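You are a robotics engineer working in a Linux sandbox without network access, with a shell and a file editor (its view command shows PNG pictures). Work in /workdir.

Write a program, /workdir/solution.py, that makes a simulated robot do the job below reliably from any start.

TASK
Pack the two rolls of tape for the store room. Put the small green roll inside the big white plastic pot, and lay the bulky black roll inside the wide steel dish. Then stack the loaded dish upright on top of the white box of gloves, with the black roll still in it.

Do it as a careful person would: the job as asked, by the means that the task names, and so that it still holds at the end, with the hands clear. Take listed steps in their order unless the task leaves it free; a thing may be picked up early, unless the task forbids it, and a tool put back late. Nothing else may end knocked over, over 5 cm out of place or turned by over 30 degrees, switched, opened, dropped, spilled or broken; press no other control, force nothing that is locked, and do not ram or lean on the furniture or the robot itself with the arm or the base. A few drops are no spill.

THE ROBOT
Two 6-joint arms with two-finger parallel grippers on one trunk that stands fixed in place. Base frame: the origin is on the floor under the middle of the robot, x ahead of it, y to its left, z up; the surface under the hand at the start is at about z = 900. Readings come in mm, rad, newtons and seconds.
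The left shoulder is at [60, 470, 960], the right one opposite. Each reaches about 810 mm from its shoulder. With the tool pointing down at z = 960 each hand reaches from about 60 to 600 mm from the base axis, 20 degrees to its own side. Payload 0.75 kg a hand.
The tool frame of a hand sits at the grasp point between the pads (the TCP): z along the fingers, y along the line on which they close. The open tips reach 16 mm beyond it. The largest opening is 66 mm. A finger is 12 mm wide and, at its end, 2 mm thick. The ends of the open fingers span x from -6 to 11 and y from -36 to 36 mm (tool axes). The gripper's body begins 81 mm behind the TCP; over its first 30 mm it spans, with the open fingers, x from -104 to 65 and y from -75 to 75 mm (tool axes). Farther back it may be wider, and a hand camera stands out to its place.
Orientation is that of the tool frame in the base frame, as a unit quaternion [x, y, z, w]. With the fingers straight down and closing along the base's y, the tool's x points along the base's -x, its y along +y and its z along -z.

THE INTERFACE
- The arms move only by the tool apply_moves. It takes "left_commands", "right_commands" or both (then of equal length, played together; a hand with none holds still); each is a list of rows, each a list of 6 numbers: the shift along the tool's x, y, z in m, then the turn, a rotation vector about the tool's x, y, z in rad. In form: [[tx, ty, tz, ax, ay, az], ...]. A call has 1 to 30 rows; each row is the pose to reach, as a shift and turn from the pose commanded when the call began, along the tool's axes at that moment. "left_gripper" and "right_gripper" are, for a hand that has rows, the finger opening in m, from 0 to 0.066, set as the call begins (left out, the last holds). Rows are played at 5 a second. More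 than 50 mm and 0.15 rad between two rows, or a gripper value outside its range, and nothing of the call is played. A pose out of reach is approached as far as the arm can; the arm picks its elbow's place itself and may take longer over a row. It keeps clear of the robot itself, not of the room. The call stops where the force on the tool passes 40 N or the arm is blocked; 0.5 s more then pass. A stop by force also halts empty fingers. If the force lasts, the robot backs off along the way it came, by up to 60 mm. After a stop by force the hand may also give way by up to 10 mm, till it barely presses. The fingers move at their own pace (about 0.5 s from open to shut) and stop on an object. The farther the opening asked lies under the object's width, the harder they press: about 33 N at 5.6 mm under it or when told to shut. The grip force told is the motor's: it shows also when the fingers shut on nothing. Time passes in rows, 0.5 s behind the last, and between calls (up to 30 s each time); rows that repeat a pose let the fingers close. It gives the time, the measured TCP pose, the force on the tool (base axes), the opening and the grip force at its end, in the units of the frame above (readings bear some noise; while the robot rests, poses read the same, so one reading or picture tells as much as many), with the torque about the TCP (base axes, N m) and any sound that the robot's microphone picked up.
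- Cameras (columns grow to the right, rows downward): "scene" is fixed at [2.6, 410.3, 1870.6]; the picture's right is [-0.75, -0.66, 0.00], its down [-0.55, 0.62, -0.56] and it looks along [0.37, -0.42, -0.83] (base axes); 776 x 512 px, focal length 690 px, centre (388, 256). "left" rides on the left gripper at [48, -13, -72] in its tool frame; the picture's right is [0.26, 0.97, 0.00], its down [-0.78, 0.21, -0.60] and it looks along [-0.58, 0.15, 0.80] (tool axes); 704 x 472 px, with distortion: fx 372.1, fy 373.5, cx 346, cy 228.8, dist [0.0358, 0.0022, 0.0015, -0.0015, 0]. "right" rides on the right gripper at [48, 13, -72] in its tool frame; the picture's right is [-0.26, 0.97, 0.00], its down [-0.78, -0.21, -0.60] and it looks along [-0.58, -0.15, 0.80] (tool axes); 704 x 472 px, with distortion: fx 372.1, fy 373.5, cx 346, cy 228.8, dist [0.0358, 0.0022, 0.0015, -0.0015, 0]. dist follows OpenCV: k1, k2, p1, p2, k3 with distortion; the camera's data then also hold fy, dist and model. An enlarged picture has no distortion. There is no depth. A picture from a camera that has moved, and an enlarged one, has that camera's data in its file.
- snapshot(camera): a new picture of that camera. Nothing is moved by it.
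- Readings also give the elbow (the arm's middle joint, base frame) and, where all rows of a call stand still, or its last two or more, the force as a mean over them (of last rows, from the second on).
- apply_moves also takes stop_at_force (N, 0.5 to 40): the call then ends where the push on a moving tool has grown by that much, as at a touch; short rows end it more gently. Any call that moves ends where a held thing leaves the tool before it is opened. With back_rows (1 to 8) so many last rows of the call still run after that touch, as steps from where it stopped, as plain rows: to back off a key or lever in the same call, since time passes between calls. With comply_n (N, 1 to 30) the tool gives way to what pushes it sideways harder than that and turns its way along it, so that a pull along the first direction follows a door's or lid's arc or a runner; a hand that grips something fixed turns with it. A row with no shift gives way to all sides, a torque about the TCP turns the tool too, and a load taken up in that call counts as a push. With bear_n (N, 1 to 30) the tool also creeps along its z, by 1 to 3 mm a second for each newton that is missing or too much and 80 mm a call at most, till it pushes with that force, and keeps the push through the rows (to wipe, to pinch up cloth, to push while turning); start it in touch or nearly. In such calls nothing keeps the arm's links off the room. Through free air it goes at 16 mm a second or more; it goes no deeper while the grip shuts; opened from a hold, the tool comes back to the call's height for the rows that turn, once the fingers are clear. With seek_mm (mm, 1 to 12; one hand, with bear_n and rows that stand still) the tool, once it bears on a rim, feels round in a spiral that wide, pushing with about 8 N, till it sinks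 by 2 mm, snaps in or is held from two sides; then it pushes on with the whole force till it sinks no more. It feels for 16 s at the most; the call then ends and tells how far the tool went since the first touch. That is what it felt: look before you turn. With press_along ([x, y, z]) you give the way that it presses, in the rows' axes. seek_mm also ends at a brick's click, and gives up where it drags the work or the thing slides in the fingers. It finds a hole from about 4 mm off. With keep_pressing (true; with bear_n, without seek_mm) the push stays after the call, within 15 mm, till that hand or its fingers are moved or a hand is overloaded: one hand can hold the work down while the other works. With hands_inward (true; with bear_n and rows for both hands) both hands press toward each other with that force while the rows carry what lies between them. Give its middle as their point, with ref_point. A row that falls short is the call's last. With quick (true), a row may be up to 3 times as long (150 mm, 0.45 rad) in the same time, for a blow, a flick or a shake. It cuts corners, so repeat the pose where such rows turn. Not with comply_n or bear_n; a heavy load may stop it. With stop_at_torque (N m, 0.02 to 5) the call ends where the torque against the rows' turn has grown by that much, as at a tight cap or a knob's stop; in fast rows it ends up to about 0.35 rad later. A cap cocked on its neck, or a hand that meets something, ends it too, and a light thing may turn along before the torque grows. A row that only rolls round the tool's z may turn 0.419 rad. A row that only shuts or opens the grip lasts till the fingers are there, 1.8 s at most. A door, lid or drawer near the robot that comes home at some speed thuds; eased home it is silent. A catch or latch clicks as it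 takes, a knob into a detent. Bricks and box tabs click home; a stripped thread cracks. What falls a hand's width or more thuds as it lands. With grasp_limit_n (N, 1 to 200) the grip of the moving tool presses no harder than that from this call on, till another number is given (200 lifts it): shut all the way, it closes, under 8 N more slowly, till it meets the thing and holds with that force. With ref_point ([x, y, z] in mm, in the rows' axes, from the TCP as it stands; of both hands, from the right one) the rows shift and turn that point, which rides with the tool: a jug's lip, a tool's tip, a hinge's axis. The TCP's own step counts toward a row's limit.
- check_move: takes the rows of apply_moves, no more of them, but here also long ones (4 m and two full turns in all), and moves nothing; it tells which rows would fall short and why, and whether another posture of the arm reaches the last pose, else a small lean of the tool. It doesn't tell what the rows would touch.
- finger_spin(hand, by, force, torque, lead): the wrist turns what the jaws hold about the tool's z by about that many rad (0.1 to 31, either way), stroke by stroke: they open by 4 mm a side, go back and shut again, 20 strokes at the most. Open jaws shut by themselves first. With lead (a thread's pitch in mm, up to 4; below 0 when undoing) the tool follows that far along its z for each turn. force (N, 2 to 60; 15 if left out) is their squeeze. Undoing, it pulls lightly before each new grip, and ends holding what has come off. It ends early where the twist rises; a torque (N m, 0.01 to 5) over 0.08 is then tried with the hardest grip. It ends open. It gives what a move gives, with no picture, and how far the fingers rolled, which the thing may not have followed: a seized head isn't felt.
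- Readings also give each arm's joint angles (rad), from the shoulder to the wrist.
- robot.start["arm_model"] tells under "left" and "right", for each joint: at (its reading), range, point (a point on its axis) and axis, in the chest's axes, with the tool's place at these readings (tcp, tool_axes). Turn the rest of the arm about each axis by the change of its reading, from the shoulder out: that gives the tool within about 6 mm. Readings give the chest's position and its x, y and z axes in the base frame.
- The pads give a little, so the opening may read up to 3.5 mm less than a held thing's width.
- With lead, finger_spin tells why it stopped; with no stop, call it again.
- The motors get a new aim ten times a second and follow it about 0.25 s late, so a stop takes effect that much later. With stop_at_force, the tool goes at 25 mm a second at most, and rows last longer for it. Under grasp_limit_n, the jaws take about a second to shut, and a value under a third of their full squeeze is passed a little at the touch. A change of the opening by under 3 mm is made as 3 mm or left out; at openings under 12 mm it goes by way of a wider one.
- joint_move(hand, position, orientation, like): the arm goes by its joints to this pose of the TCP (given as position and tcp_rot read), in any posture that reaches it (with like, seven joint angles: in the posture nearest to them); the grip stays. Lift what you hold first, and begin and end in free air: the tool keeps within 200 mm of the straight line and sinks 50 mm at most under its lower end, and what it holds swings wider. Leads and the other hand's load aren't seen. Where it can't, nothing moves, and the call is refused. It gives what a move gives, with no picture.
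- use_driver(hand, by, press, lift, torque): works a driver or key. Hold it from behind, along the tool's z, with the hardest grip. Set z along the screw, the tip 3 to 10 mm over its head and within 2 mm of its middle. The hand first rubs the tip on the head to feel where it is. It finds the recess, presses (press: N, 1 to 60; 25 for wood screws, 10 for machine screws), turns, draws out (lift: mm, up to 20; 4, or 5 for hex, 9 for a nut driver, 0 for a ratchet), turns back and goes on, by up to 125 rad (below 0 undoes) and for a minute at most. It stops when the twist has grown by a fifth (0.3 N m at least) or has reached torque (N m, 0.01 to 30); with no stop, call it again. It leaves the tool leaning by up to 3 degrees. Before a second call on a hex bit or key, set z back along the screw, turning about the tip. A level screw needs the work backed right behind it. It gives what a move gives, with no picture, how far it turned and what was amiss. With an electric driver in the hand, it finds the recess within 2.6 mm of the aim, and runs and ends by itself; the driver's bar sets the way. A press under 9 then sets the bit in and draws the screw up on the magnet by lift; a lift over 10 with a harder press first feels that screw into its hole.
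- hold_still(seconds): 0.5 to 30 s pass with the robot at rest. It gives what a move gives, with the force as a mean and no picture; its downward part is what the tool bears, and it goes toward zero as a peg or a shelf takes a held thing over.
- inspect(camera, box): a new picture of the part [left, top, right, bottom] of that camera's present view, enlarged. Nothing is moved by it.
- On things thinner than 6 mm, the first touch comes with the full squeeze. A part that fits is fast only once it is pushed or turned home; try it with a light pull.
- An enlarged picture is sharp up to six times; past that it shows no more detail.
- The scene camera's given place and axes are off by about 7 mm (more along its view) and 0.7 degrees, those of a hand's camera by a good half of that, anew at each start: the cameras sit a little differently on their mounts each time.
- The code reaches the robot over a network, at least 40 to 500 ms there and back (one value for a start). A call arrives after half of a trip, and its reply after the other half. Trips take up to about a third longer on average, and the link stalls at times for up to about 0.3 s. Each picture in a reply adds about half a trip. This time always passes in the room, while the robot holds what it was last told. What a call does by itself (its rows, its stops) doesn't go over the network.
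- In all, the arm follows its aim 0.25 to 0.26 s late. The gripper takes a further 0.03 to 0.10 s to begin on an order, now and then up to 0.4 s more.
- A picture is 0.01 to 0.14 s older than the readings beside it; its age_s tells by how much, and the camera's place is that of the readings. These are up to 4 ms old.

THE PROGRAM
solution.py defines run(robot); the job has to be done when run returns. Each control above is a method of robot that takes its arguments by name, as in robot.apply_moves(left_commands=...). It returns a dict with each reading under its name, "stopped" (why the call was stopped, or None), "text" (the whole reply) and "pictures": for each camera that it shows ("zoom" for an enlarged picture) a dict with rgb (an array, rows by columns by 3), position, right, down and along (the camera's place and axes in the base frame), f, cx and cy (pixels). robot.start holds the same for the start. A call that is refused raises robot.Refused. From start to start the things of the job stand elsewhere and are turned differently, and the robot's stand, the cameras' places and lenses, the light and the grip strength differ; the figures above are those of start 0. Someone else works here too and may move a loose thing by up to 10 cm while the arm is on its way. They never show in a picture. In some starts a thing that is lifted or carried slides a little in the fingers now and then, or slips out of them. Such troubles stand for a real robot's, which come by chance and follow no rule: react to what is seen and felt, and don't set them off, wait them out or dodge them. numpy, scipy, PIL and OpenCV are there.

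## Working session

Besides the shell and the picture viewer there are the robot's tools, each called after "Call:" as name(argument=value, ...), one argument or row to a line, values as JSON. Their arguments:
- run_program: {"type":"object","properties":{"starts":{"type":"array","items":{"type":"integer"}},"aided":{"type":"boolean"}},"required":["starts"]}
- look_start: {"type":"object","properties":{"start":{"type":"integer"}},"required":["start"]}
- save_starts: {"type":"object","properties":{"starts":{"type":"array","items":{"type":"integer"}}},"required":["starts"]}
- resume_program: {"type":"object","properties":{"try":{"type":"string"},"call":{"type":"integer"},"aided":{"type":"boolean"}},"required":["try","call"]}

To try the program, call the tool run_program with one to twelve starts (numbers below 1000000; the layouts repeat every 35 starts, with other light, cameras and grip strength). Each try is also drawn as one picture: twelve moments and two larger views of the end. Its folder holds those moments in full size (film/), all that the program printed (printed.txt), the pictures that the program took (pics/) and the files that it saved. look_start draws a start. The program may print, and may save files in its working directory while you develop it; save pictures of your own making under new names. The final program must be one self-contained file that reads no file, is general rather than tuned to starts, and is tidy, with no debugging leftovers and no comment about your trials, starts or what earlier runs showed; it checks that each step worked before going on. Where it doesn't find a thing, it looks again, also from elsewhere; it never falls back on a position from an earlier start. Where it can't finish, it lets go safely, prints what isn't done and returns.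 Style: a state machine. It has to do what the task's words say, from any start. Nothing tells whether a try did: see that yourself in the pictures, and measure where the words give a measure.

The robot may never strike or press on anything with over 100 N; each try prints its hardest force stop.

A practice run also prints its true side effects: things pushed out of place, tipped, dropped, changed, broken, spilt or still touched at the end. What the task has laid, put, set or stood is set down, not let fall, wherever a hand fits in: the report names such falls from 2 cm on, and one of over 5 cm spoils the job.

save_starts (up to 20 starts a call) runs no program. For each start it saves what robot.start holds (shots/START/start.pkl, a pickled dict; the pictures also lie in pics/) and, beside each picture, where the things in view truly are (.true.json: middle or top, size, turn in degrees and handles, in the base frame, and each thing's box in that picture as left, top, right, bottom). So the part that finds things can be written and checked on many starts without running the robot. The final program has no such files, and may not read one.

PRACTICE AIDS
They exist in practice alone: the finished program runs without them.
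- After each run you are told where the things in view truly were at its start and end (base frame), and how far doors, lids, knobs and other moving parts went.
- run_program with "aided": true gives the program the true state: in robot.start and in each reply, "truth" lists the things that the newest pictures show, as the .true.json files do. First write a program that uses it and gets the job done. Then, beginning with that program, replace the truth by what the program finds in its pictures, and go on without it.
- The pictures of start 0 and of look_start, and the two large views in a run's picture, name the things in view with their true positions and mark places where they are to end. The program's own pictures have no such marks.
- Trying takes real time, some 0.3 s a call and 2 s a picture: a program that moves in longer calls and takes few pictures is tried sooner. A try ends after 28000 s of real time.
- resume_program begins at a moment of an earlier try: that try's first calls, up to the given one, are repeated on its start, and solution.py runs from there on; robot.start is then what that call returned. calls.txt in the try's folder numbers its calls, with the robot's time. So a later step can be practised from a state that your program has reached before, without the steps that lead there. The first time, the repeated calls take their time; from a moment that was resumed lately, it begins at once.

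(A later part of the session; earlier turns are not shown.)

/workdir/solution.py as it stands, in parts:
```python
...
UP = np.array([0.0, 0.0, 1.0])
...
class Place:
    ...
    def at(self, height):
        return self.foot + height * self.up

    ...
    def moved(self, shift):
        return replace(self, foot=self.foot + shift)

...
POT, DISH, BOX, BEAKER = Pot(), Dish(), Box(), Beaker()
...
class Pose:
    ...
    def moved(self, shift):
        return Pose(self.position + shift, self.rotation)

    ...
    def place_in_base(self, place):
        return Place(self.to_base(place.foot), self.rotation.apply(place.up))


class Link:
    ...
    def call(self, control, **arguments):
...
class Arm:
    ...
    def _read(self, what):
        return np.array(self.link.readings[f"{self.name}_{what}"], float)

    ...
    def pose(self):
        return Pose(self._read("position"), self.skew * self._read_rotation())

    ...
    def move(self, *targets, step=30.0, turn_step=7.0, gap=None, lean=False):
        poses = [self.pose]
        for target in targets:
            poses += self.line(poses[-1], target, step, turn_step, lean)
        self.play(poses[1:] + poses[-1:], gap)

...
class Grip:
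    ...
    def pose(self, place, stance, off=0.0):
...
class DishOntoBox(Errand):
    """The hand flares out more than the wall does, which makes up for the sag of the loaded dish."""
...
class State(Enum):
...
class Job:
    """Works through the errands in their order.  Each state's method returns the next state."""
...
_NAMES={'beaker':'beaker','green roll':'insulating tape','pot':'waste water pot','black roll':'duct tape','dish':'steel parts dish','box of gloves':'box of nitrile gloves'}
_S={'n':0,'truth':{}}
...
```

```bash
cd /workdir; cat src/a_head.py; grep -n "DISH = \|BLACK = \|def finger_point\|def finger_solids" -A8 src/b_vision.py | head -80; cat dev/build.sh; cat dev/inj_dish.py
```

```text
"""Pack two rolls of tape: green into the pot, black into the dish, the dish onto the glove box.

Units are mm and degrees in the base frame.  Things are found by fitting their known shapes to
edges in the pictures: coarsely with the scene camera, finely with the camera of the working hand.
"""
from contextlib import suppress
from copy import copy
from dataclasses import dataclass, replace
from enum import Enum, auto
from functools import cached_property
from itertools import product

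import cv2
import numpy as np
from scipy.optimize import least_squares
from scipy.spatial.transform import Rotation as Rot

UP = np.array([0.0, 0.0, 1.0])
BENCH_Z = 900.0
OPEN = 66.0


def pairwise(items):
    return zip(items, items[1:])


def unit(v):
    return v / np.linalg.norm(v, axis=-1, keepdims=True)


def heading(degrees):
    a = np.radians(degrees)
    return np.stack([np.cos(a), np.sin(a), np.zeros_like(a)], axis=-1)


def bearing(v):
    return float(np.degrees(np.arctan2(v[1], v[0])))


def apart(a, b):
    """Horizontal distance."""
    return np.linalg.norm(np.asarray(a)[..., :2] - np.asarray(b)[..., :2], axis=-1)


def angle_between(a, b):
    return float(np.degrees(np.arccos(np.clip(unit(a) @ unit(b), -1, 1))))


def turn_onto(a, b):
    """The shortest rotation that takes direction a to direction b."""
    axis = np.cross(unit(a), unit(b))
    return Rot.from_rotvec(axis / (np.linalg.norm(axis) + 1e-12) * np.radians(angle_between(a, b)))


def yaw(degrees):
    return Rot.from_euler("z", degrees, degrees=True)


class Trouble(Exception):
    """A step has not worked; the text tells what was seen or felt."""
501:def finger_point(side, gap, x, y, z):
502-    """A point of one finger in the tool frame; y counts outward from the inner face of its tip."""
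503-    return np.array([x, side * (gap / 2 + y), z])
504-
505-
506-def finger_outline(gap):
507-    """Points and directions on the straight outlines of both fingers, and the side each belongs to."""
508-    ridges = [((8.2, 2.8, 16), (13.6, 13.5, -10), 12), ((-0.5, 0, 16), (7.3, 0, 16), 6),
509-              ((-14.5, 3.5, -21), (-1.4, 0, 16), 12)]
--
520:def finger_solids(gap):
521-    """Convex pieces that cover the fingers."""
522-    levels = [(16, -1.4, 8.2, 0, 2.8), (-30, -17.8, 17.8, 4.3, 23), (-38, -21, 23, 5, 27),
523-              (-47, -24, 28.5, 6, 28), (-56, -26, 26, 6.5, 28)]
524-    return [np.array([finger_point(side, gap, x, y, z) for z, x0, x1, y0, y1 in levels[k:k + 2]
525-                      for x in np.linspace(x0, x1, 4) for y in (y0, y1)])
526-            for side in (-1, 1) for k in range(len(levels) - 1)]
527-
528-
#!/bin/bash
cd /workdir; cat src/[a-f]_*.py > solution.py; [ "$1" = clean ] || cat dev/trace.py >> solution.py; python -c "import ast;ast.parse(open('solution.py').read())"; wc -l solution.py

# let the dish go just after it was lifted, once
_inj={}
_ocar=Job.carry
def _car(self):
    if self.errand.thing is DISH and not _inj:
        _inj[1]=1; print('   INJECT dish drop')
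        self.arm.move(self.arm.pose.moved(np.array([15.,20,-8])),step=6.0)
        self.arm.set_gap(20.0); self.arm.move(self.arm.pose.moved(30*UP),step=8.0); self.arm.set_gap(0.0)
        self.require_hold()
    return _ocar(self)
Job.carry=_car
```

```bash
cd /workdir; grep -n "PICK dish" -A26 runs/054_start7011/trace.txt | cut -c1-200 | head -80; grep -n "PICK dish" -A22 runs/055_start7011/trace.txt | cut -c1-200 | head -30
```

```text
68:[102] t159 PICK dish left 
69-   plan 8 Stance(azimuth=150, side=-1, pitch=-24)
70-   [104] hand black roll [311.7 -68.9 914.3] tilt2.0 q0.99 o0.99 s1.00 near [307.1 -65.3 913.5] 
71-   [104] confirm dish [311.5 -67.  900.4] tilt2.0 q0.94 o0.94 s0.43 aim [312.1 -69.2 900.3] 8 
72-   plan 5 Stance(azimuth=120, side=-1, pitch=12)
73-   [108] hand black roll [305.5 -68.2 916.5] tilt0.7 q0.99 o0.99 s0.80 near [306.7 -65.9 912.5] 
74-   [108] confirm dish [304.9 -65.8 903.1] tilt0.6 q0.93 o0.93 s0.36 aim [305.  -66.2 902.5] 4 
75-   [114] last black roll [304.6 -67.4 915.4] tilt0.0 q1.00 o1.00 s0.62 d [-0.3  0.   0.1]
76-   feel False 961:8.3/4 952:-0.1/5 941:-0.5/5 935:-0.1/6 xy [-0.1  1.4]
77-   gap 2.9 grip 23 [265.4  -6.5 932.2]
78-   hold gap 2.9 [265.4  -7.  966.9]  
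79-[122] t188 CARRY dish left Stance(azimuth=120, side=-1, pitch=12)
80-   glance [-12.5  21.7   0. ]
81-   STOP stopped in row 24 (left hand): the held thing left the tool; the commanded pose is now the measured one
82-While stacking the loaded dish on the box of gloves: the left arm was stopped: stopped in row 24 (left hand): the held thing left the tool; the commanded pose is now the measured one.
83-[125] t195 RECOVER dish left 
84-[126] t197 SURVEY dish left 
85-   [129] search black roll none
86-   scene dish [398.9  83.3 900. ] tilt0.0 q0.99 o1.00 s0.64 
87-   scene pot [285.2 214.7 900. ] tilt0.0 q0.88 o0.88 s1.00 
88-   glass [[553.5 346.   37.  995. ]] None
89-[131] t204 PREVIEW dish left 
90-   [133] hand box of gloves [531.4  56.8 897.9] tilt3.3 q0.77 o0.77 s0.79 near [533.1  53.6 900.7] 
91-   shift [22.4 -9.6  0. ]
92:[134] t212 PICK dish left 
93-   plan 18 Stance(azimuth=75, side=1, pitch=0)
94-   [136] hand black roll None near [398.9  83.3 914. ] 
95-   [138] hand black roll [273.3  91.9 893.7] tilt2.8 q0.99 o0.99 s0.76 near [398.9  83.3 914. ] 
96-   [138] confirm dish [275.7  97.  879.8] tilt2.8 q0.35 o0.35 s0.52 aim [273.9  91.8 879.7] 8 
97-   [138] hand dish [277.   82.8 878.4] tilt1.3 q0.46 o0.46 s0.50 near [273.9  91.8 879.7] 
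98-   [140] hand black roll [291.8 174.  918.8] tilt2.1 q0.14 o0.25 s0.36 near [398.9  83.3 914. ] 
99-While stacking the loaded dish on the box of gloves: the left hand does not see the dish where it was.
100-[140] t229 RECOVER dish left 
101-[141] t233 SURVEY dish left 
102-   scene black roll [273.8  96.9 900. ] tilt0.0 q0.82 o0.82 s0.96 
103-   scene dish [409.9  83.4 900. ] tilt0.0 q0.96 o0.98 s0.89 
104-   glass [[564.7 346.2  37.  995. ]] None
105-[145] t236 PREVIEW black roll left 
106-   [147] hand dish [406.4  84.9 901.4] tilt2.1 q0.82 o0.82 s0.84 near [409.9  83.4 900. ] 
107-   shift [11.8 -9.7  0. ]
108-[148] t244 PICK black roll left 
109-   plan 8 Stance(azimuth=255, side=-1, pitch=-12)
110-   [150] hand black roll [266.8  90.6 900.5] tilt2.0 q0.95 o0.95 s1.00 near [263.2  96.8 900. ] 
111-   plan 6 Stance(azimuth=210, side=-1, pitch=0)
112-   [154] hand black roll [260.6  96.8 899.5] tilt0.6 q0.98 o0.98 s0.77 near [262.   96.3 898.9] 
113-   [156] last black roll [261.7  96.1 899.4] tilt0.1 q0.99 o0.99 s0.78 d [ 0.4  0.  -0.1]
114-   feel False 966:0.3/4 957:-0.1/6 938:-0.4/6 931:0.1/7 xy [1.2 0.5]
115-   gap 19.2 grip 23 [223.2  69.9 931. ]
116-   hold gap 19.1 [222.3  69.1 965.5]  
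117-[163] t269 CARRY black roll left Stance(azimuth=210, side=-1, pitch=0)
118-   [164] held [263.   94.9 934.7] tilt0.5 q0.60 o1.00 s0.21 turn 0.7 d [ 1.  -1.3  0.9]  
--
139:[197] t320 PICK dish left 
140-   plan 12 Stance(azimuth=210, side=-1, pitch=-24)
141-   [199] hand black roll [404.9  78.7 914.4] tilt1.5 q0.99 o0.99 s1.00 near [403.2  81.8 912.7] 
142-   [199] confirm dish [403.3  81.8 900.7] tilt1.3 q0.85 o0.85 s0.49 aim [405.2  78.5 900.4] 8 
143-   [201] zoom pot [286.  216.5 900. ] tilt0.0 q0.30 o0.85 s0.27
144-   [201] search pot none
145-   plan 9 Stance(azimuth=210, side=-1, pitch=-12)
146-   [204] hand black roll [399.8  76.8 916.2] tilt1.0 q1.00 o1.00 s0.86 near [400.5  80.8 912.7] 
147-   [204] confirm dish [399.1  79.3 902.2] tilt1.0 q0.50 o0.50 s0.13 aim [397.9  79.9 902.2] 4 
148-   [210] last black roll [398.   77.3 916.5] tilt0.2 q0.91 o0.91 s0.76 d [-1.2 -0.6  0.2]
149-   feel False 962:2.9/2 954:2.6/2 943:6.8/5 936:6.2/4 xy [-0.4  0. ]
150-   gap 3.1 grip 22 [336.4  42.3 935.1]
151-   hold gap 3.8 [334.7  41.5 968.4]  
152-[220] t353 CARRY dish left Stance(azimuth=210, side=-1, pitch=-12)
153-   glance [52.5 90.9 30. ]
154-   STOP stopped in row 10 (left hand): the held thing left the tool; the commanded pose is now the measured one
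155-While stacking the loaded dish on the box of gloves: the left arm was stopped: stopped in row 10 (left hand): the held thing left the tool; the commanded pose is now the measured one.
156-[223] t356 RECOVER dish left 
157-[224] t359 SURVEY dish left 
158-   [226] search black roll none
159-   scene dish [341.3  52.9 900. ] tilt0.0 q0.90 o0.98 s0.65 
160-   glass [[556.2 348.7  37.  995. ]] None
161-[227] t362 PREVIEW dish left 
162-   [230] hand box of gloves [527.5  60.4 896. ] tilt4.0 q0.85 o0.85 s0.88 near [535.7  56.3 899.5] 
163-   shift [21.  -7.7  0. ]
164:[231] t373 PICK dish left 
165-   plan 11 Stance(azimuth=150, side=-1, pitch=24)
166-   [233] hand black roll [355.6  63.9 919.7] tilt4.6 q0.02 o0.20 s1.00 near [341.3  52.9 914. ] 
68:[113] t166 PICK dish left 
69-   plan 8 Stance(azimuth=150, side=-1, pitch=-24)
70-   [115] hand black roll [313.5 -71.1 913.2] tilt2.2 q1.00 o1.00 s1.00 near [309.1 -66.5 913.4]  TRUE [305.0, -69.0] z914.0 t0
71-   [115] confirm dish [314.2 -69.  899.3] tilt2.3 q0.98 o0.98 s0.44 aim [314.  -71.2 899.2] 8  TRUE [305.0, -65.0] z900.0 t0
72-   plan 5 Stance(azimuth=120, side=-1, pitch=12)
73-   [119] hand black roll [305.9 -72.3 916.7] tilt0.8 q0.99 o0.99 s0.81 near [307.3 -69.6 912.3]  TRUE [305.0, -69.0] z914.0 t0
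74-   [119] confirm dish [306.2 -69.5 903.5] tilt0.7 q0.91 o0.91 s0.36 aim [306.3 -70.2 902.7] 4  TRUE [305.0, -65.0] z900.0 t0
75-   [121] last black roll [304.8 -71.9 915.8] tilt0.0 q1.00 o1.00 s0.62 d [-0.6 -0.6  0.5]
76-   feel False 961:-2.0/5 953:-0.5/5 942:-0.1/5 935:-0.2/7 xy [-0.3  0.4]
77-   gap 2.7 grip 22 [265.7  -9.7 933.1]
78-   hold gap 2.9 [267.   -9.7 968.1]  TRUE [309.0, -64.0] z932.0 t4  TRUE [529.0, 56.0] z900.0 t0
79-[129] t189 CARRY dish left Stance(azimuth=120, side=-1, pitch=12)
80-   glance [-12.5  21.7   0. ]
81-   route [array([ 267. ,   -9.7, 1041.3]), array([ 389.9,   77.2, 1041.3]), array([ 512.7,  164.1, 1041.3])] stance Stance(azimuth=90, side=-1, pitch=12)
82-   W 0 [267.   -9.7 968.1] gap 2.9 grip 23 dish [309.0, -64.0, 960.0] tilt 4 yaw -152.0 | off [3.1 4.7 4.4] exp tilt 0.7 | roll [-1. -2. 17.] F [  2.8  -6.1 -12.5] pot [289.0, 177.0]
83-   W 4 [ 267.4  -13.4 1016.9] gap 2.9 grip 23 dish [308.0, -68.0, 1009.0] tilt 4 yaw -152.0 | off [1.5 4.3 4.3] exp tilt 0.4 | roll [ 0. -2. 17.] F [  0.8  -2.5 -15.2] pot [289.0, 177.0]
84-   W 8 [ 288.9    2.4 1046.9] gap 2.9 grip 23 dish [326.0, -55.0, 1038.0] tilt 5 yaw -155.0 | off [1.  3.4 3.2] exp tilt 0.4 | roll [ 0. -1. 17.] F [  7.8 -24.9   0. ] pot [289.0, 177.0]
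85-   W 12 [ 334.8   37.4 1042. ] gap 2.9 grip 23 dish [366.0, -23.0, 1034.0] tilt 5 yaw -161.0 | off [1.6 3.7 4.8] exp tilt 1.2 | roll [ 0. -2. 17.] F [ 10.9 -21.3  -0.5] pot [289.0, 177.0]
86-   W 16 [ 379.1   71.4 1041.5] gap 2.9 grip 23 dish [405.0, 7.0, 1035.0] tilt 6 yaw -166.0 | off [2.3 2.3 5.6] exp tilt 0.9 | roll [-1. -1. 17.] F [ 12.2 -16.   -1.3] pot [289.0, 177.0]
87-   W 20 [ 421.8  104.6 1048.3] gap 3.8 grip 23 dish [443.0, 37.0, 1035.0] tilt 1 yaw -170.0 | off [ 3.5  1.2 -2.8] exp tilt 0.9 | roll [-1. -3. 17.] F [ -6.3   4.2 -14.1] pot [289.0, 177.0]
88-   W 24 [ 467.3  133.8 1052.8] gap 3.8 grip 23 dish [482.0, 64.0, 1040.0] tilt 2 yaw -175.0 | off [ 3.8  0.4 -2.4] exp tilt 1.1 | roll [-2. -2. 17.] F [-17.5  12.6 -12.9] pot [289.0, 177.0]
89-   W 28 [ 512.1  163.8 1041.1] gap 3.8 grip 23 dish [520.0, 93.0, 1028.0] tilt 1 yaw 179.0 | off [ 3.9 -0.1 -1.8] exp tilt 0.3 | roll [-2. -3. 17.] F [-20.3  10.2 -12. ] pot [289.0, 177.0]
90-   W 32 [ 512.9  163.3 1041. ] gap 3.8 grip 23 dish [521.0, 93.0, 1028.0] tilt 1 yaw 179.0 | off [ 4.2  0.5 -1.7] exp tilt 0.3 | roll [-2. -3. 17.] F [-20.3   9.8 -11.9] pot [289.0, 177.0]
```

```bash
cd /workdir; cat > dev/inj_laps.py <<'E'

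# carry the dish to and fro just over the bench, then weaken the grip, and log how it sits in the hand
def _log(self,tag):
    self.link.call('snapshot',camera='scene'); a=self.arm; t=_S['truth'][_NAMES['dish']]
    exp=a.pose.place_in_base(self.stance.held)
    print('   W',tag,'t%.0f'%self.link.readings['t'],a.pose.position,'gap %.1f grip %.0f'%(a.gap,a._read('grip_force')),'tilt',t['tilt'],'| off',np.array(t['centre'])-exp.at(21),'exp tilt %.1f'%exp.tilt,'F',a._read('ft_force'))
_GR=[DishOntoBox.grip, replace(DishOntoBox.grip,radius=68.2,height=27.1,depth=32)]
_L={'n':0}
def _car(self):
    if self.errand.thing is not DISH: return _ocar(self)
    a=self.arm; p=a.pose; _L['n']+=1
    print('   W grip',self.errand.grip,self.stance)
    _log(self,'start')
    try:
        for k in range(10):
            a.move(p.moved(np.array([0.,-45,0])),p.moved(np.array([30.,-45,0])),p,step=14.0)
            _log(self,'lap%d'%k)
        a.move(p.moved(-14*UP),step=6.0)
        for f in (20,17,15,13,11,9,7):
            self.link.call('apply_moves',**{a.name+'_commands':[[0.,0,0,0,0,0]]*8,a.name+'_gripper':0.0,'grasp_limit_n':f})
            _log(self,'limit%d'%f)
            if a.gap>9 or a.gap<1: break
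    finally:
        self.link.call('apply_moves',**{a.name+'_commands':[[0.,0,0,0,0,0]]*2,'grasp_limit_n':200})
        DishOntoBox.grip=_GR[_L['n']%2]
    if _L['n']>=4: return State.END
    return State.RECOVER
_ocar=Job.carry
Job.carry=_car
E
dev/build.sh; cat dev/inj_laps.py >> solution.py
```

```text
2118 solution.py
```

Call:
run_program(
  starts=[7011,7002],
  aided=true,
)

```text
start 7011: the program ran to its end; ended at 630 s after 430 calls; force stops 0; side effects: parts dish is still touched; picture: runs/056_start7011/film.png
truly, at the start (base frame, mm): insulating tape middle [432.0, 294.0, 909.0], turned -88.0 degrees; waste water pot middle [289.0, 177.0, 965.0], turned -149.0 degrees; duct tape middle [352.0, -286.0, 924.0], turned 92.0 degrees; parts dish top [303.0, -61.0, 914.0], turned -155.0 degrees; steel parts dish middle [303.0, -61.0, 921.0], turned -155.0 degrees; box of nitrile gloves middle [529.0, 56.0, 933.0], turned 92.0 degrees; absolute filter middle [545.0, -410.0, 950.0], turned -86.0 degrees; coarse filter middle [565.0, -505.0, 950.0], turned -99.0 degrees; clogged filter middle [570.0, -320.0, 950.0], turned -77.0 degrees; memory card middle [530.0, -230.0, 902.0], turned -78.0 degrees
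truly, at the end (base frame, mm): insulating tape middle [286.0, 162.0, 913.0], turned -120.0 degrees; waste water pot middle [289.0, 177.0, 965.0], turned -149.0 degrees; duct tape middle [319.0, -70.0, 952.0], turned 131.0 degrees; parts dish top [315.0, -67.0, 928.0], turned -148.0 degrees; steel parts dish middle [315.0, -68.0, 935.0], turned -148.0 degrees; box of nitrile gloves middle [529.0, 56.0, 933.0], turned 92.0 degrees; absolute filter middle [545.0, -410.0, 950.0], turned -86.0 degrees; memory card middle [530.0, -230.0, 902.0], turned -78.0 degrees; coarse filter middle [565.0, -505.0, 950.0], turned -99.0 degrees; rubber stamp middle [630.0, -90.0, 939.0], turned -90.0 degrees; clogged filter middle [570.0, -320.0, 950.0], turned -77.0 degrees; generator switch middle [664.0, -4.0, 951.0], turned to -12.0 degrees (shut -12.0, open 12.0); memory card middle [620.0, -215.0, 902.0], turned -107.0 degrees; beaker middle [550.0, 350.0, 947.0], turned -90.0 degrees
truly, parts that move: cleaner spray trigger turns from 0 (shut) to 20 (open) degrees: -0 at the start, -0 to -0 on the way, -0 at the end; lab balance tare button slides from 0 (shut) to 2 (open) mm: -0 at the start, -0 to -0 on the way, -0 at the end; generator switch turns from -12 (shut) to 12 (open) degrees: -12 at the start, -12 to -12 on the way, -12 at the end; fan speed dial turns from -120 (shut) to 120 (open) degrees: -120 at the start, -120 to -120 on the way, -120 at the end; generator head turns from 0 (shut) to 100 (open) degrees: -0 at the start, -0 to -0 on the way, -0 at the end
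Not done: stacking the loaded dish on the box of gloves.

start 7002: the program ran to its end; ended at 694 s after 465 calls; force stops 0; side effects: parts dish is still touched; picture: runs/056_start7002/film.png
truly, at the start (base frame, mm): insulating tape middle [435.0, 306.0, 909.0], turned 162.0 degrees; waste water pot middle [289.0, 227.0, 965.0], turned 8.0 degrees; duct tape middle [315.0, -313.0, 924.0], turned -7.0 degrees; parts dish top [311.0, -38.0, 914.0], turned -32.0 degrees; steel parts dish middle [311.0, -38.0, 921.0], turned -32.0 degrees; box of nitrile gloves middle [540.0, 70.0, 933.0], turned -90.0 degrees; coarse filter middle [565.0, -455.0, 950.0], turned -99.0 degrees; absolute filter middle [545.0, -360.0, 950.0], turned -86.0 degrees; beaker middle [550.0, 400.0, 947.0], turned -90.0 degrees; salt pot middle [570.0, 510.0, 930.0], turned -90.0 degrees; weighing dish middle [530.0, 615.0, 912.0], turned -90.0 degrees; clogged filter middle [570.0, -270.0, 950.0], turned -77.0 degrees; memory card middle [530.0, -180.0, 902.0], turned -78.0 degrees; flask of salt water middle [690.0, 390.0, 972.0], turned -90.0 degrees
truly, at the end (base frame, mm): waste water pot middle [289.0, 227.0, 965.0], turned 8.0 degrees; duct tape middle [314.0, -37.0, 967.0], turned 42.0 degrees; parts dish top [310.0, -38.0, 944.0], turned -23.0 degrees; steel parts dish middle [310.0, -38.0, 950.0], turned -23.0 degrees; box of nitrile gloves middle [540.0, 70.0, 933.0], turned -90.0 degrees; top drawer middle [477.0, -150.0, 777.0], slid to 0.0 (shut 0.0, open 475.0); memory card middle [530.0, -180.0, 902.0], turned -78.0 degrees; rubber stamp middle [630.0, -40.0, 939.0], turned -90.0 degrees; generator switch middle [664.0, 46.0, 951.0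], turned to -12.0 degrees (shut -12.0, open 12.0); memory card middle [620.0, -165.0, 902.0], turned -107.0 degrees; clogged filter middle [570.0, -270.0, 950.0], turned -77.0 degrees; second drawer middle [477.0, -150.0, 634.0], slid to 0.0 (shut 0.0, open 475.0); coarse filter middle [565.0, -455.0, 950.0], turned -99.0 degrees
truly, parts that move: generator switch turns from -12 (shut) to 12 (open) degrees: -12 at the start, -12 to -12 on the way, -12 at the end; generator head turns from 0 (shut) to 100 (open) degrees: -0 at the start, -0 to -0 on the way, -0 at the end; cleaner spray trigger turns from 0 (shut) to 20 (open) degrees: -0 at the start, -0 to -0 on the way, -0 at the end; fan speed dial turns from -120 (shut) to 120 (open) degrees: -120 at the start, -120 to -120 on the way, -120 at the end; top drawer slides from 0 (shut) to 475 (open) mm: 0 at the start, 0 to 0 on the way, 0 at the end; second drawer slides from 0 (shut) to 475 (open) mm: 0 at the start, 0 to 0 on the way, 0 at the end; fan switch turns from -12 (shut) to 12 (open) degrees: -12 at the start, -12 to -12 on the way, -12 at the end
While laying the black roll inside the dish: the black roll is no longer under the hand.
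Not done: stacking the loaded dish on the box of gloves.
```

```bash
cd /workdir; for s in 7011 7002; do grep "W \|STOP\|While\|   gap\|feel" runs/056_start$s/trace.txt | tail -n +9| sed -e 's/held=.*//' -e 's/Grip(\(.\{45\}\).*Stance/\1 /' -e 's/ F \[.*//' -e 's/exp tilt/e/' -e 's/  */ /g' | cut -c1-150; done
```

```text
 feel True 997:2.1/2 987:3.0/3 978:5.3/2 972:6.9/4 966:1.1/4 961:-0.5/2 957:0.6/3 954:-0.1/3 951:-0.8/1 948:-0.8/4 945:1.7/6 942:3.3/13 942:3.4/10 xy 
 gap 27.4 grip 0 [ 331.1 -105.2 945.3]
[111] t164 PREVIEW dish left 
 feel False 961:-1.2/5 953:-0.2/5 942:1.5/6 935:-1.4/6 xy [0.3 0.5]
 gap 3.0 grip 23 [265.4 -5.7 933. ]
 W grip radius=69.5, height=30.2, depth=25, flare=26, (azimuth=120, side=-1, pitch=12)
 W start t200 [265.7 -7.6 970.2] gap 2.9 grip 23 tilt 4 | off [1.8 4.9 4.1] e 0.6
 W lap0 t203 [266.1 -10. 974.1] gap 2.9 grip 23 tilt 5 | off [1.3 4.3 3.6] e 0.1
 W lap1 t206 [266.3 -8.2 970.9] gap 2.9 grip 23 tilt 4 | off [1.3 4.6 3.4] e 0.5
 W lap2 t210 [265.2 -6.9 970.3] gap 2.9 grip 23 tilt 3 | off [ 3.1 4.1 -0.2] e 0.5
 W lap3 t213 [265.8 -7.6 969.9] gap 3.0 grip 23 tilt 3 | off [2.5 4.8 0.2] e 0.5
 W lap4 t217 [266. -7. 970.1] gap 3.0 grip 23 tilt 2 | off [ 2.8 4.5 -0.7] e 0.6
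 W lap5 t220 [265.4 -8.6 970.7] gap 3.0 grip 23 tilt 2 | off [ 2.9 4.7 -0.2] e 0.8
 W lap6 t223 [265.7 -7.8 970.3] gap 3.0 grip 23 tilt 2 | off [ 2.6 4.9 -0.8] e 0.8
 W lap7 t227 [265.7 -7.7 970.3] gap 3.0 grip 23 tilt 2 | off [ 3. 4.2 -0.3] e 0.4
 W lap8 t230 [265.8 -6.7 970.8] gap 3.9 grip 23 tilt 2 | off [ 3.4 3.9 -7.7] e 0.4
 W lap9 t233 [265. -7.6 969.9] gap 3.8 grip 23 tilt 2 | off [ 3.7 4. -8.5] e 0.6
 W limit20 t237 [265.3 -7.4 963.9] gap 3.9 grip 23 tilt 2 | off [ 3.3 3.9 -8.5] e 0.2
 W limit17 t240 [265.8 -6.6 964.1] gap 7.6 grip 14 tilt 13 | off [ 2.5 8. -22.9] e 0.4
 W limit15 t242 [265.7 -6.6 964.6] gap 7.6 grip 15 tilt 14 | off [ 2.6 8. -23.4] e 0.4
 W limit13 t245 [265.6 -6.6 964.9] gap 7.6 grip 14 tilt 14 | off [ 1.7 8. -23.7] e 0.4
 W limit11 t247 [265.5 -6.7 965.3] gap 7.9 grip 12 tilt 14 | off [ 1.6 8. -23.3] e 0.6
 W limit9 t250 [265.3 -6.8 965.7] gap 7.9 grip 10 tilt 14 | off [ 2.1 8.3 -23.6] e 0.5
 W limit7 t252 [265.1 -7.2 966.2] gap 8.2 grip 7 tilt 15 | off [ 2.3 8.7 -24.4] e 0.7
 feel True 965:8.0/-2(926,t6) 961:5.0/-1(919,t6) 957:6.6/1(917,t5) 953:3.8/2(910,t6) 949:1.2/3(904,t5) 945:0.9/2(902,t3) 941:0.7/4(900,t1) 937:3.5/6(9
 gap 14.8 grip 0 [265.7 -5.2 939.2]
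[199] t285 PREVIEW dish left 
 feel False 960:0.0/5 952:-0.8/6 936:-0.7/7 929:2.7/11 929:0.8/10 xy [-1.4 -1.6]
 gap 4.2 grip 23 [263.3 -14.6 927. ]
 W grip radius=68.2, height=27.1, depth=32, flare=26, (azimuth=135, side=-1, pitch=-12)
 W start t325 [262.8 -14.9 962.4] gap 5.1 grip 22 tilt 1 | off [ 0.9 -3.1 -13.8] e 4.9
 W lap0 t328 [264.3 -18.4 967.9] gap 5.1 grip 23 tilt 1 | off [ 1.5 -2.5 -15. ] e 5.2
 W lap1 t331 [262.8 -14.7 962.8] gap 5.2 grip 23 tilt 2 | off [ 0.9 -2.4 -15.2] e 4.8
 W lap2 t335 [262.3 -14.6 962.5] gap 5.2 grip 23 tilt 2 | off [ 1.6 -2.2 -16. ] e 5.1
 W lap3 t338 [263.2 -15.6 962.3] gap 5.2 grip 23 tilt 2 | off [ 1.5 -2.5 -15.7] e 4.9
 W lap4 t341 [262.6 -14.5 962.6] gap 5.2 grip 23 tilt 2 | off [ 1. -2.6 -16.1] e 4.8
 W lap5 t345 [263.4 -14.4 962.4] gap 5.2 grip 23 tilt 2 | off [ 1.4 -2.6 -16. ] e 5.0
 W lap6 t348 [261.7 -14.9 962.6] gap 5.4 grip 23 tilt 2 | off [ 1.1 -2. -16.1] e 5.1
 W lap7 t351 [263.5 -15.2 962.1] gap 5.4 grip 23 tilt 2 | off [ 1.4 -1.7 -16.4] e 4.9
 W lap8 t355 [262.4 -14.8 962.7] gap 5.4 grip 23 tilt 2 | off [ 1.5 -2.1 -16.1] e 5.0
 W lap9 t358 [263.1 -14.7 962.2] gap 5.4 grip 23 tilt 3 | off [ 1.5 -2.5 -16.4] e 4.8
 W limit20 t362 [262.4 -13.7 954.5] gap 5.4 grip 23 tilt 2 | off [ 2.3 -2.3 -16.1] e 5.5
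 W limit17 t365 [262. -13.9 954.8] gap 8.1 grip 14 tilt 9 | off [ 0.8 -1. -26.2] e 5.3
 W limit15 t367 [262.1 -13.9 955.3] gap 8.2 grip 14 tilt 10 | off [ 0.7 -1. -25.7] e 5.3
 W limit13 t370 [262.1 -13.8 955.8] gap 8.2 grip 15 tilt 10 | off [ 0.7 -1.1 -26.4] e 5.4
 W limit11 t372 [262.3 -13.8 956.3] gap 8.4 grip 12 tilt 10 | off [ 0.4 -1.2 -27. ] e 5.5
 W limit9 t375 [262.5 -14.4 957.2] gap 8.7 grip 10 tilt 10 | off [ 0.4 -0.4 -28. ] e 5.5
 W limit7 t377 [263.2 -13.7 957.6] gap 8.7 grip 7 tilt 11 | off [ -0.4 -1.2 -28.6] e 5.8
 feel True 964:13.6/-2(933,t7) 960:0.9/1(915,t8) 956:0.4/2(910,t8) 952:0.6/2(907,t7) 948:1.0/2(905,t6) 944:-0.1/3(903,t4) 940:1.4/4(902,t3) 936:2.5/6(
 gap 14.8 grip 0 [262.7 -16.2 937.2]
[288] t411 PREVIEW dish left 
 feel False 961:1.1/5 953:1.0/6 942:-0.4/6 935:1.8/6 xy [ 0. -0.2]
 gap 2.7 grip 23 [272.1 -6.9 932.9]
 W grip radius=69.5, height=30.2, depth=25, flare=26, (azimuth=120, side=-1, pitch=12)
 W start t450 [273.3 -6.2 966.8] gap 3.1 grip 23 tilt 1 | off [ 1.7 4.1 -0. ] e 0.9
 W lap0 t453 [274.2 -9.8 971.8] gap 3.1 grip 23 tilt 1 | off [ 0.7 4.7 -0.6] e 0.5
 W lap1 t456 [272.7 -5.4 966.2] gap 3.1 grip 23 tilt 1 | off [ 1.2 4.2 -0.5] e 1.1
 W lap2 t460 [273.8 -6.6 966.9] gap 5.0 grip 24 tilt 8 | off [ 2.2 4.4 -15.1] e 0.9
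 W lap3 t463 [273.4 -6.3 966.6] gap 4.8 grip 23 tilt 7 | off [ 2.8 4.3 -14.9] e 0.8
 W lap4 t466 [274.2 -6.3 967.3] gap 4.6 grip 23 tilt 7 | off [ 2.9 5.2 -14.5] e 1.0
 W lap5 t470 [272.4 -6.8 966. ] gap 4.6 grip 23 tilt 7 | off [ 2.6 5.7 -14.1] e 1.0
 W lap6 t473 [272.9 -5.6 968. ] gap 5.8 grip 23 tilt 13 | off [ 2.1 7.5 -25.3] e 0.9
 W lap7 t476 [273.6 -6.5 966.9] gap 5.2 grip 23 tilt 11 | off [ 3.4 6.4 -23. ] e 1.0
 W lap8 t480 [273.5 -5.7 966.3] gap 5.2 grip 23 tilt 11 | off [ 2.6 5.7 -24. ] e 0.6
 W lap9 t483 [273.1 -6.2 966.3] gap 5.4 grip 23 tilt 12 | off [ 2.9 6.1 -24.6] e 0.9
 W limit20 t487 [272.5 -5.5 960.3] gap 5.0 grip 23 tilt 8 | off [ 4.4 5.5 -21.5] e 0.2
 W limit17 t490 [272.3 -5.3 961. ] gap 5.1 grip 14 tilt 9 | off [ 3.5 5.2 -22.1] e 0.2
 W limit15 t492 [272.4 -5.3 961.8] gap 5.2 grip 14 tilt 9 | off [ 3.4 5.3 -23. ] e 0.1
 W limit13 t495 [272.2 -5.6 962.3] gap 5.2 grip 14 tilt 10 | off [ 3.6 5.6 -22.7] e 0.1
 W limit11 t497 [272.2 -5.6 962.8] gap 5.4 grip 12 tilt 10 | off [ 3.6 5.6 -23.2] e 0.1
 W limit9 t500 [272.2 -5.6 963.3] gap 5.5 grip 9 tilt 10 | off [ 3.6 5.6 -23.8] e 0.2
 W limit7 t502 [272.1 -5.6 963.8] gap 5.7 grip 7 tilt 10 | off [ 3.7 6.6 -24.3] e 0.2
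 feel True 965:7.6/-4(915,t11) 961:3.0/-2(907,t10) 957:6.1/0(907,t10) 953:7.8/2(906,t8) 949:2.2/2(902,t3) 945:0.7/1(900,t0) 941:4.3/13(900,t0) xy [ 0.
 gap 15.1 grip 0 [272.9 -5.9 945.2]
[370] t532 PREVIEW dish left 
 feel False 961:-0.1/5 952:-1.1/5 935:-1.6/4 928:3.9/8 xy [-0.1 -0.3]
 gap 6.1 grip 23 [281.4 -10.1 927.6]
 W grip radius=68.2, height=27.1, depth=32, flare=26, (azimuth=120, side=-1, pitch=12)
 W start t575 [281.2 -11. 956.6] gap 4.8 grip 23 tilt 2 | off [-1. 1. -1.7] e 1.3
 W lap0 t579 [282.8 -13.1 961.7] gap 5.0 grip 23 tilt 2 | off [-0.8 1. -3.2] e 0.9
 W lap1 t582 [281.3 -11.4 955.9] gap 5.0 grip 23 tilt 2 | off [-1.2 1.4 -3.2] e 1.2
 W lap2 t586 [280.8 -10.8 956.5] gap 5.0 grip 23 tilt 2 | off [-0.6 1.8 -3.9] e 1.0
 W lap3 t589 [281.3 -10.6 956.6] gap 5.0 grip 23 tilt 3 | off [-1.1 1.5 -3.2] e 1.6
 W lap4 t592 [281.2 -11. 956.9] gap 5.0 grip 23 tilt 3 | off [-1.1 1.9 -3.9] e 1.4
 W lap5 t596 [280.9 -11. 957.6] gap 3.8 grip 23 tilt 3 | off [-1.8 -0.1 -7.8] e 1.1
 W lap6 t599 [281.8 -11.6 955.8] gap 3.9 grip 23 tilt 3 | off [-2.7 -0.5 -8. ] e 1.1
 W lap7 t602 [280.4 -10.9 956.6] gap 3.9 grip 24 tilt 3 | off [-1.8 0.1 -7.9] e 1.1
 W lap8 t606 [281.2 -10.3 956.8] gap 3.9 grip 23 tilt 3 | off [-2.1 0.2 -8.8] e 1.4
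 W lap9 t609 [281.3 -11. 956. ] gap 3.9 grip 23 tilt 3 | off [-2. 0. -7.9] e 1.4
 W limit20 t613 [281. -10.5 949.1] gap 3.9 grip 23 tilt 2 | off [-2. 0.5 -8.3] e 0.5
 W limit17 t615 [280.8 -10.6 949.2] gap 4.3 grip 15 tilt 3 | off [-1.8 -0.4 -9.4] e 0.4
 W limit15 t618 [280.5 -10.3 949.3] gap 4.3 grip 15 tilt 3 | off [-2.5 0.3 -9.5] e 0.4
 W limit13 t620 [280.4 -10.2 949.5] gap 4.3 grip 15 tilt 3 | off [-2.4 0.2 -8.7] e 0.4
 W limit11 t623 [280.3 -10.3 949.8] gap 5.0 grip 13 tilt 4 | off [ -2.2 0.3 -11.2] e 0.3
 W limit9 t626 [280.1 -9.9 950.2] gap 7.2 grip 10 tilt 9 | off [ -2. 1.9 -17.4] e 0.3
 W limit7 t628 [280.1 -10.3 951.2] gap 7.6 grip 8 tilt 10 | off [ -2.1 1.3 -17.6] e 0.5
[77] t127 PREVIEW black roll right 
 feel False 968:0.7/8 959:-0.5/7 940:0.0/8 933:-0.1/6 xy [-0.1 0.9]
 gap 17.2 grip 34 [ 242.1 -366.6 932.4]
 feel True 996:1.3/2 986:2.9/2 977:5.1/2 971:5.5/1 965:2.6/3 960:-0.0/4 956:-0.4/3 953:0.5/4 950:-1.1/4 947:1.0/2 944:2.2/13 944:2.2/5 941:5.2/14 941:
 gap 28.0 grip 0 [279.9 -72.5 936.8]
[132] t211 PREVIEW dish left 
 feel False 962:1.9/4 954:2.5/5 943:-0.4/5 937:-1.6/5 xy [1.3 1.8]
 gap 2.5 grip 33 [273.3 16.3 934.1]
 W grip radius=69.5, height=30.2, depth=25, flare=26, (azimuth=120, side=1, pitch=0)
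 W start t255 [272.2 14. 974.2] gap 2.5 grip 33 tilt 6 | off [10.4 11.2 3.4] e 0.5
 W lap0 t258 [274.7 12. 978.7] gap 2.5 grip 32 tilt 5 | off [10.1 11.5 2.4] e 0.3
 W lap1 t262 [271.9 14. 975.4] gap 2.8 grip 33 tilt 5 | off [10.4 12.2 1.8] e 0.5
 W lap2 t265 [272.3 14.4 973.6] gap 2.8 grip 33 tilt 5 | off [10.2 11.8 1.9] e 0.6
 W lap3 t269 [273.1 13.8 974.6] gap 2.8 grip 33 tilt 5 | off [ 9.8 11.5 1.3] e 0.7
 W lap4 t272 [271.3 14.6 974.7] gap 2.8 grip 33 tilt 5 | off [10.1 11.6 0.7] e 0.3
 W lap5 t275 [272.1 13.5 973.5] gap 2.8 grip 33 tilt 5 | off [10.4 11.6 1.3] e 0.8
 W lap6 t279 [272.6 13.8 974.6] gap 2.8 grip 33 tilt 5 | off [10.2 11.5 1.2] e 0.6
 W lap7 t282 [272.2 14.6 973.3] gap 2.8 grip 33 tilt 5 | off [10.4 11.7 1.3] e 0.3
 W lap8 t286 [272.1 12.9 974.4] gap 2.8 grip 33 tilt 5 | off [10.3 12.3 1.1] e 0.6
 W lap9 t289 [272.6 14.3 974.3] gap 2.8 grip 33 tilt 5 | off [10.2 12.1 1.3] e 0.3
 W limit20 t293 [270.8 15.9 965.5] gap 3.0 grip 21 tilt 4 | off [ 9.7 11.4 0.4] e 0.5
 W limit17 t296 [270.4 15.8 965.8] gap 3.5 grip 17 tilt 3 | off [ 9.8 11.4 -1.2] e 0.6
 W limit15 t298 [270.1 15.9 966. ] gap 3.5 grip 17 tilt 3 | off [10.1 11.3 -1.4] e 0.6
 W limit13 t301 [269.5 15.9 965.9] gap 4.0 grip 15 tilt 2 | off [ 8.4 10.7 -3.2] e 0.6
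 W limit11 t303 [269.4 15.7 966.3] gap 9.0 grip 12 tilt 15 | off [ 6.4 12.9 -23.6] e 0.9
 W limit9 t306 [269.2 15.5 966.8] gap 9.0 grip 11 tilt 15 | off [ 6.6 14.1 -24.3] e 0.9
 W limit7 t309 [270. 15.4 967.3] gap 9.2 grip 7 tilt 15 | off [ 5.7 13.2 -25. ] e 1.0
 feel True 966:9.7/0(938,t5) 962:6.9/1(931,t5) 958:2.0/2(921,t4) 954:-0.4/2(915,t4) 950:0.0/-1(911,t4) 946:-0.3/2(906,t4) 942:0.0/2(903,t4) 938:2.0/4(
 gap 15.5 grip 1 [273.1 15.5 935.6]
[223] t341 PREVIEW dish left 
 feel False 963:2.8/5 955:2.1/5 937:-2.3/5 931:-1.0/6 xy [-1.6 1.5]
 gap 4.0 grip 33 [278.9 17.4 930.5]
 W grip radius=68.2, height=27.1, depth=32, flare=26, (azimuth=120, side=1, pitch=0)
 W start t386 [277.1 16.7 968.2] gap 4.0 grip 33 tilt 0 | off [ 2.8 6. -2.6] e 0.5
 W lap0 t390 [279.7 14.3 973.4] gap 4.0 grip 33 tilt 1 | off [ 2.2 6.5 -3.6] e 0.4
 W lap1 t393 [276.4 16.6 967.8] gap 4.0 grip 33 tilt 1 | off [ 2.5 7.1 -3.1] e 0.5
 W lap2 t397 [277.6 16.2 968.7] gap 4.0 grip 33 tilt 1 | off [ 2.3 6.5 -4. ] e 0.5
 W lap3 t400 [276.9 17.4 968.5] gap 4.0 grip 33 tilt 0 | off [ 2. 6.3 -3.1] e 0.3
 W lap4 t404 [276.5 16.8 966.9] gap 4.0 grip 33 tilt 0 | off [ 2.5 6. -3.2] e 0.7
 W lap5 t407 [277.6 16.2 969.6] gap 4.0 grip 33 tilt 1 | off [ 2.4 6.6 -4. ] e 0.4
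 W lap6 t410 [277.2 16.9 968. ] gap 4.0 grip 33 tilt 1 | off [ 2.8 5.9 -3.4] e 0.4
 W lap7 t414 [276.9 17. 967.7] gap 4.0 grip 33 tilt 0 | off [ 2.1 5.8 -3. ] e 0.7
 W lap8 t417 [277.2 15.5 968.6] gap 4.0 grip 34 tilt 1 | off [ 2.6 6.2 -2.9] e 0.6
 W lap9 t420 [277.1 17.4 966.9] gap 4.0 grip 34 tilt 1 | off [ 2.6 6.3 -3.4] e 0.3
 W limit20 t424 [275.5 18.1 960.6] gap 4.5 grip 21 tilt 0 | off [ 2.7 6.9 -4.7] e 0.3
 W limit17 t427 [275. 17.9 960. ] gap 4.8 grip 18 tilt 1 | off [ 3.1 7. -5.3] e 0.7
 W limit15 t430 [275.1 18. 960.3] gap 4.8 grip 17 tilt 1 | off [ 3. 6.9 -4.6] e 0.7
 W limit13 t432 [274.7 18.7 960.1] gap 5.0 grip 14 tilt 1 | off [ 3.5 7.3 -5.2] e 0.6
 W limit11 t435 [275.2 18.9 960.7] gap 5.8 grip 13 tilt 3 | off [ 3. 7.1 -7.9] e 0.4
 W limit9 t437 [275.6 19.1 961.1] gap 12.0 grip 11 tilt 16 | off [ 2.6 9.9 -23.3] e 0.4
 feel True 960:12.0/-1(938,t2) 956:5.7/0(927,t2) 952:3.1/2(920,t2) 948:-2.0/-3(910,t2) 944:1.4/2(910,t2) 940:0.1/2(905,t2) 936:0.5/3(902,t2) 932:2.4/2
 gap 14.5 grip 0 [277.1 17.5 928.1]
[313] t469 PREVIEW dish left 
 feel False 961:1.3/4 953:1.6/4 942:0.5/5 936:-3.7/5 xy [-0.7 3.4]
 gap 3.8 grip 33 [250.8 3.8 932.7]
 W grip radius=69.5, height=30.2, depth=25, flare=26, (azimuth=135, side=-1, pitch=0)
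 W start t513 [251.5 2.9 973. ] gap 3.5 grip 33 tilt 4 | off [3.9 4.9 4.6] e 0.2
 W lap0 t517 [254.7 0.9 978. ] gap 3.8 grip 33 tilt 4 | off [3.5 5.8 3.2] e 0.1
 W lap1 t520 [252.3 2.6 974. ] gap 3.8 grip 33 tilt 4 | off [3. 5.2 3. ] e 0.3
 W lap2 t524 [251.1 3.7 971.9] gap 3.8 grip 33 tilt 3 | off [3.3 4.9 3.1] e 0.6
 W lap3 t527 [251.2 2.9 973.6] gap 3.8 grip 33 tilt 3 | off [3.4 5.1 3.1] e 0.3
 W lap4 t530 [251.7 1.7 973.1] gap 3.8 grip 34 tilt 4 | off [2.7 5.1 2.5] e 0.5
 W lap5 t534 [251.6 3.6 973.1] gap 3.8 grip 33 tilt 4 | off [3.7 5.1 3.4] e 0.2
 W lap6 t537 [251.1 2.4 973.5] gap 3.8 grip 34 tilt 4 | off [2.5 5.6 2.9] e 0.2
 W lap7 t541 [251.5 3.4 972.6] gap 3.8 grip 33 tilt 3 | off [3. 5.5 3.2] e 0.4
 W lap8 t544 [252.6 2.6 972.8] gap 3.8 grip 33 tilt 4 | off [2.6 5.1 2.7] e 0.3
 W lap9 t547 [250. 3.5 972.6] gap 3.8 grip 33 tilt 4 | off [3.4 5.3 3. ] e 0.2
 W limit20 t552 [250. 3.6 967.2] gap 4.0 grip 21 tilt 3 | off [3.6 5.6 1.5] e 0.6
 W limit17 t554 [249.8 3.9 967.1] gap 4.5 grip 18 tilt 2 | off [3.8 5.3 0.6] e 0.6
 W limit15 t557 [249.8 4.2 967.1] gap 4.5 grip 18 tilt 2 | off [3.8 6. 0.6] e 0.6
 W limit13 t559 [249.9 4.2 967.4] gap 4.8 grip 14 tilt 1 | off [ 4.7 6. -0.7] e 0.6
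 W limit11 t562 [250.4 3.8 967.9] gap 10.8 grip 11 tilt 16 | off [ 1.2 8.5 -24.4] e 0.7
 feel True 966:10.8/-1(938,t2) 962:6.2/2(929,t3) 958:1.6/1(920,t2) 954:0.3/3(915,t2) 950:-1.8/-3(908,t2) 946:1.3/3(908,t2) 942:0.6/2(903,t2) 938:1.9/5
 gap 14.8 grip 0 [252.5 2.7 933.2]
[402] t596 PREVIEW dish left 
 feel False 962:1.2/5 954:2.4/4 936:-2.0/4 930:-0.3/6 xy [-1.5 2.4]
 gap 3.5 grip 33 [270.2 11.5 929.9]
 W grip radius=68.2, height=27.1, depth=32, flare=26, (azimuth=120, side=1, pitch=0)
 W start t642 [269.2 12.3 966.5] gap 3.2 grip 33 tilt 2 | off [ 9.8 9.5 -0.9] e 0.4
 W lap0 t646 [272.5 10.1 972.9] gap 3.2 grip 32 tilt 3 | off [ 9.3 10.7 -2. ] e 0.4
 W lap1 t649 [268.7 12.9 966. ] gap 3.2 grip 33 tilt 2 | off [ 9.3 9.9 -1.6] e 0.2
 W lap2 t652 [269.2 12.4 966.6] gap 3.2 grip 33 tilt 2 | off [ 9.8 10.4 -1.2] e 0.2
 W lap3 t656 [269.4 11.9 967.1] gap 3.2 grip 33 tilt 2 | off [ 9.6 10.8 -1.3] e 0.6
 W lap4 t659 [268.6 12.1 965.8] gap 3.2 grip 33 tilt 2 | off [ 9.5 10.7 -1.2] e 0.5
 W lap5 t662 [269.8 12.5 966.6] gap 3.2 grip 33 tilt 2 | off [10.2 10.3 -1.9] e 0.5
 W lap6 t666 [268.9 12.9 965.9] gap 3.2 grip 33 tilt 2 | off [10.1 10.9 -1.2] e 0.5
 W lap7 t669 [270.2 11.9 966.7] gap 3.2 grip 33 tilt 2 | off [ 9.5 10.8 -1.3] e 0.4
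 W lap8 t673 [268.9 12.1 967.1] gap 3.2 grip 33 tilt 2 | off [10. 10.7 -1.7] e 0.3
 W lap9 t676 [268.7 12.6 966.6] gap 3.2 grip 33 tilt 2 | off [ 9.5 10.3 -1.7] e 0.7
 W limit20 t680 [268.7 13.1 958.2] gap 3.5 grip 20 tilt 2 | off [ 9.1 9.7 -3. ] e 0.7
 W limit17 t683 [268.4 13.6 958.3] gap 4.0 grip 17 tilt 1 | off [ 9.4 10.2 -3.8] e 0.5
 W limit15 t685 [268.5 13.9 958.7] gap 4.0 grip 17 tilt 1 | off [ 9.1 9.8 -4.2] e 0.5
 W limit13 t688 [267.5 13.4 958.6] gap 4.2 grip 14 tilt 0 | off [ 8.6 9.5 -4.1] e 0.5
 W limit11 t690 [267.4 13.5 959. ] gap 5.0 grip 13 tilt 1 | off [ 8.7 9.5 -6.4] e 0.5
 W limit9 t693 [267.9 13.5 959.5] gap 11.5 grip 10 tilt 15 | off [ 7.8 13.3 -23.1] e 0.6
```

```bash
cd /workdir; awk '/^\[199\]/,/W start/' runs/056_start7011/trace.txt | cut -c1-200; grep -n "^DISH\|^BLACK" -B1 -A6 src/b_vision.py | head -60; grep -n "def dish\|class Dish" -A22 src/b_vision.py | head -60
```

```text
[199] t285 PREVIEW dish left 
   [202] hand box of gloves [524.3  57.2 897.9] tilt5.7 q0.87 o0.87 s0.88 near [535.2  54.9 901.5]  TRUE [529.0, 56.0] z900.0 t0
   shift [25.2 -8.2  0. ]
[203] t296 PICK dish left 
   plan 15 Stance(azimuth=150, side=-1, pitch=-12)
   [205] hand black roll [330.1 -60.7 910.8] tilt5.1 q1.00 o1.00 s1.00 near [328.6 -59.3 914. ]  TRUE [312.0, -60.0] z914.0 t0
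   [205] confirm dish [329.5 -61.2 896.9] tilt5.3 q0.90 o0.90 s0.34 aim [331.4 -60.7 896.8] 8  TRUE [309.0, -60.0] z900.0 t0
   [207] zoom pot [308.3 178.2 900. ] tilt0.0 q0.69 o0.78 s0.32
   plan 14 Stance(azimuth=135, side=-1, pitch=-12)
   [210] hand black roll [318.  -62.2 919.6] tilt5.3 q0.94 o0.94 s0.85 near [330.1 -60.7 910.8]  TRUE [312.0, -60.0] z914.0 t0
   [210] confirm dish [316.9 -61.1 905.8] tilt5.3 q0.60 o0.60 s0.20 aim [318.6 -62.8 905.6] 4  TRUE [309.0, -60.0] z900.0 t0
   [213] last black roll [315.6 -61.6 920.4] tilt5.1 q0.95 o0.95 s0.76 d [-2.4  0.6  0.9]
   feel False 960:0.0/5 952:-0.8/6 936:-0.7/7 929:2.7/11 929:0.8/10 xy [-1.4 -1.6]
   gap 4.2 grip 23 [263.3 -14.6 927. ]
   hold gap 5.1 [262.8 -14.9 962.4]  TRUE [315.0, -63.0] z922.0 t1  TRUE [529.0, 56.0] z900.0 t0
   W grip Grip(radius=68.2, height=27.1, depth=32, flare=26, slope=23, wall=2.4, entry_gap=14, release_gap=15, shallowing=0.0) Stance(azimuth=135, side=-1, pitch=-12)
   W start t325 [262.8 -14.9 962.4] gap 5.1 grip 22 tilt 1 | off [  0.9  -3.1 -13.8] exp tilt 4.9 F [  1.   -3.  -15.8]
343-GREEN = Roll("green roll", 31.0, 20.5, 17.3, 19.0, ("green", 1), ("green", -1), ("green", 0.16, 9))
344:BLACK_LOOKS = ("black roll", 57.5, 41.0, 38.0, 48.0, ("warm", -1), ("light", 1), ("light", -9, -0.55))
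345:BLACK, BLACK_FACE = Roll(*BLACK_LOOKS), RollFace(*BLACK_LOOKS)
346-POT, DISH, BOX, BEAKER = Pot(), Dish(), Box(), Beaker()
347-
348-
349-# ----------------------------------------------------------------------------------- fitting
350-
351-def in_picture(view, place, points, tangents, normals):
281:class Dish(Round):
282-    name = "dish"
283-    radius, height, floor, floor_radius, foot_radius = 74.6, 42.0, 14.0, 62.9, 62.0
284-
285-    def edges(self, eye):
286-        inside = through_opening(eye, self.floor_radius, self.floor, self.radius - 6, self.height)
287-        return [circle(self.radius, self.height - 1, "light", 0),
288-                circle(self.floor_radius, self.floor, "light", 0, inside)]
289-
290-    def patches(self, eye):
291-        points = ring(68, self.height)
292-        return [Patch(points, "light", -9, -0.08), Patch(points, "warm", -0.15, 0.22)]
293-
294-
295-class Beaker(Round):
296-    """No part of the job, but a tall obstacle of clear glass, of which little shows but its dark rim."""
297-    name = "beaker"
298-    radius, height, foot_radius = 37.0, 95.0, 35.0
299-
300-    def edges(self, eye):
301-        return [circle(35.8, self.height - 1, "light", 1), circle(33.6, self.height - 1, "light", -1),
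302-                *flanks(eye, (34.5, 0), (34.5, self.height), "light", 0, 8)]
303-
```

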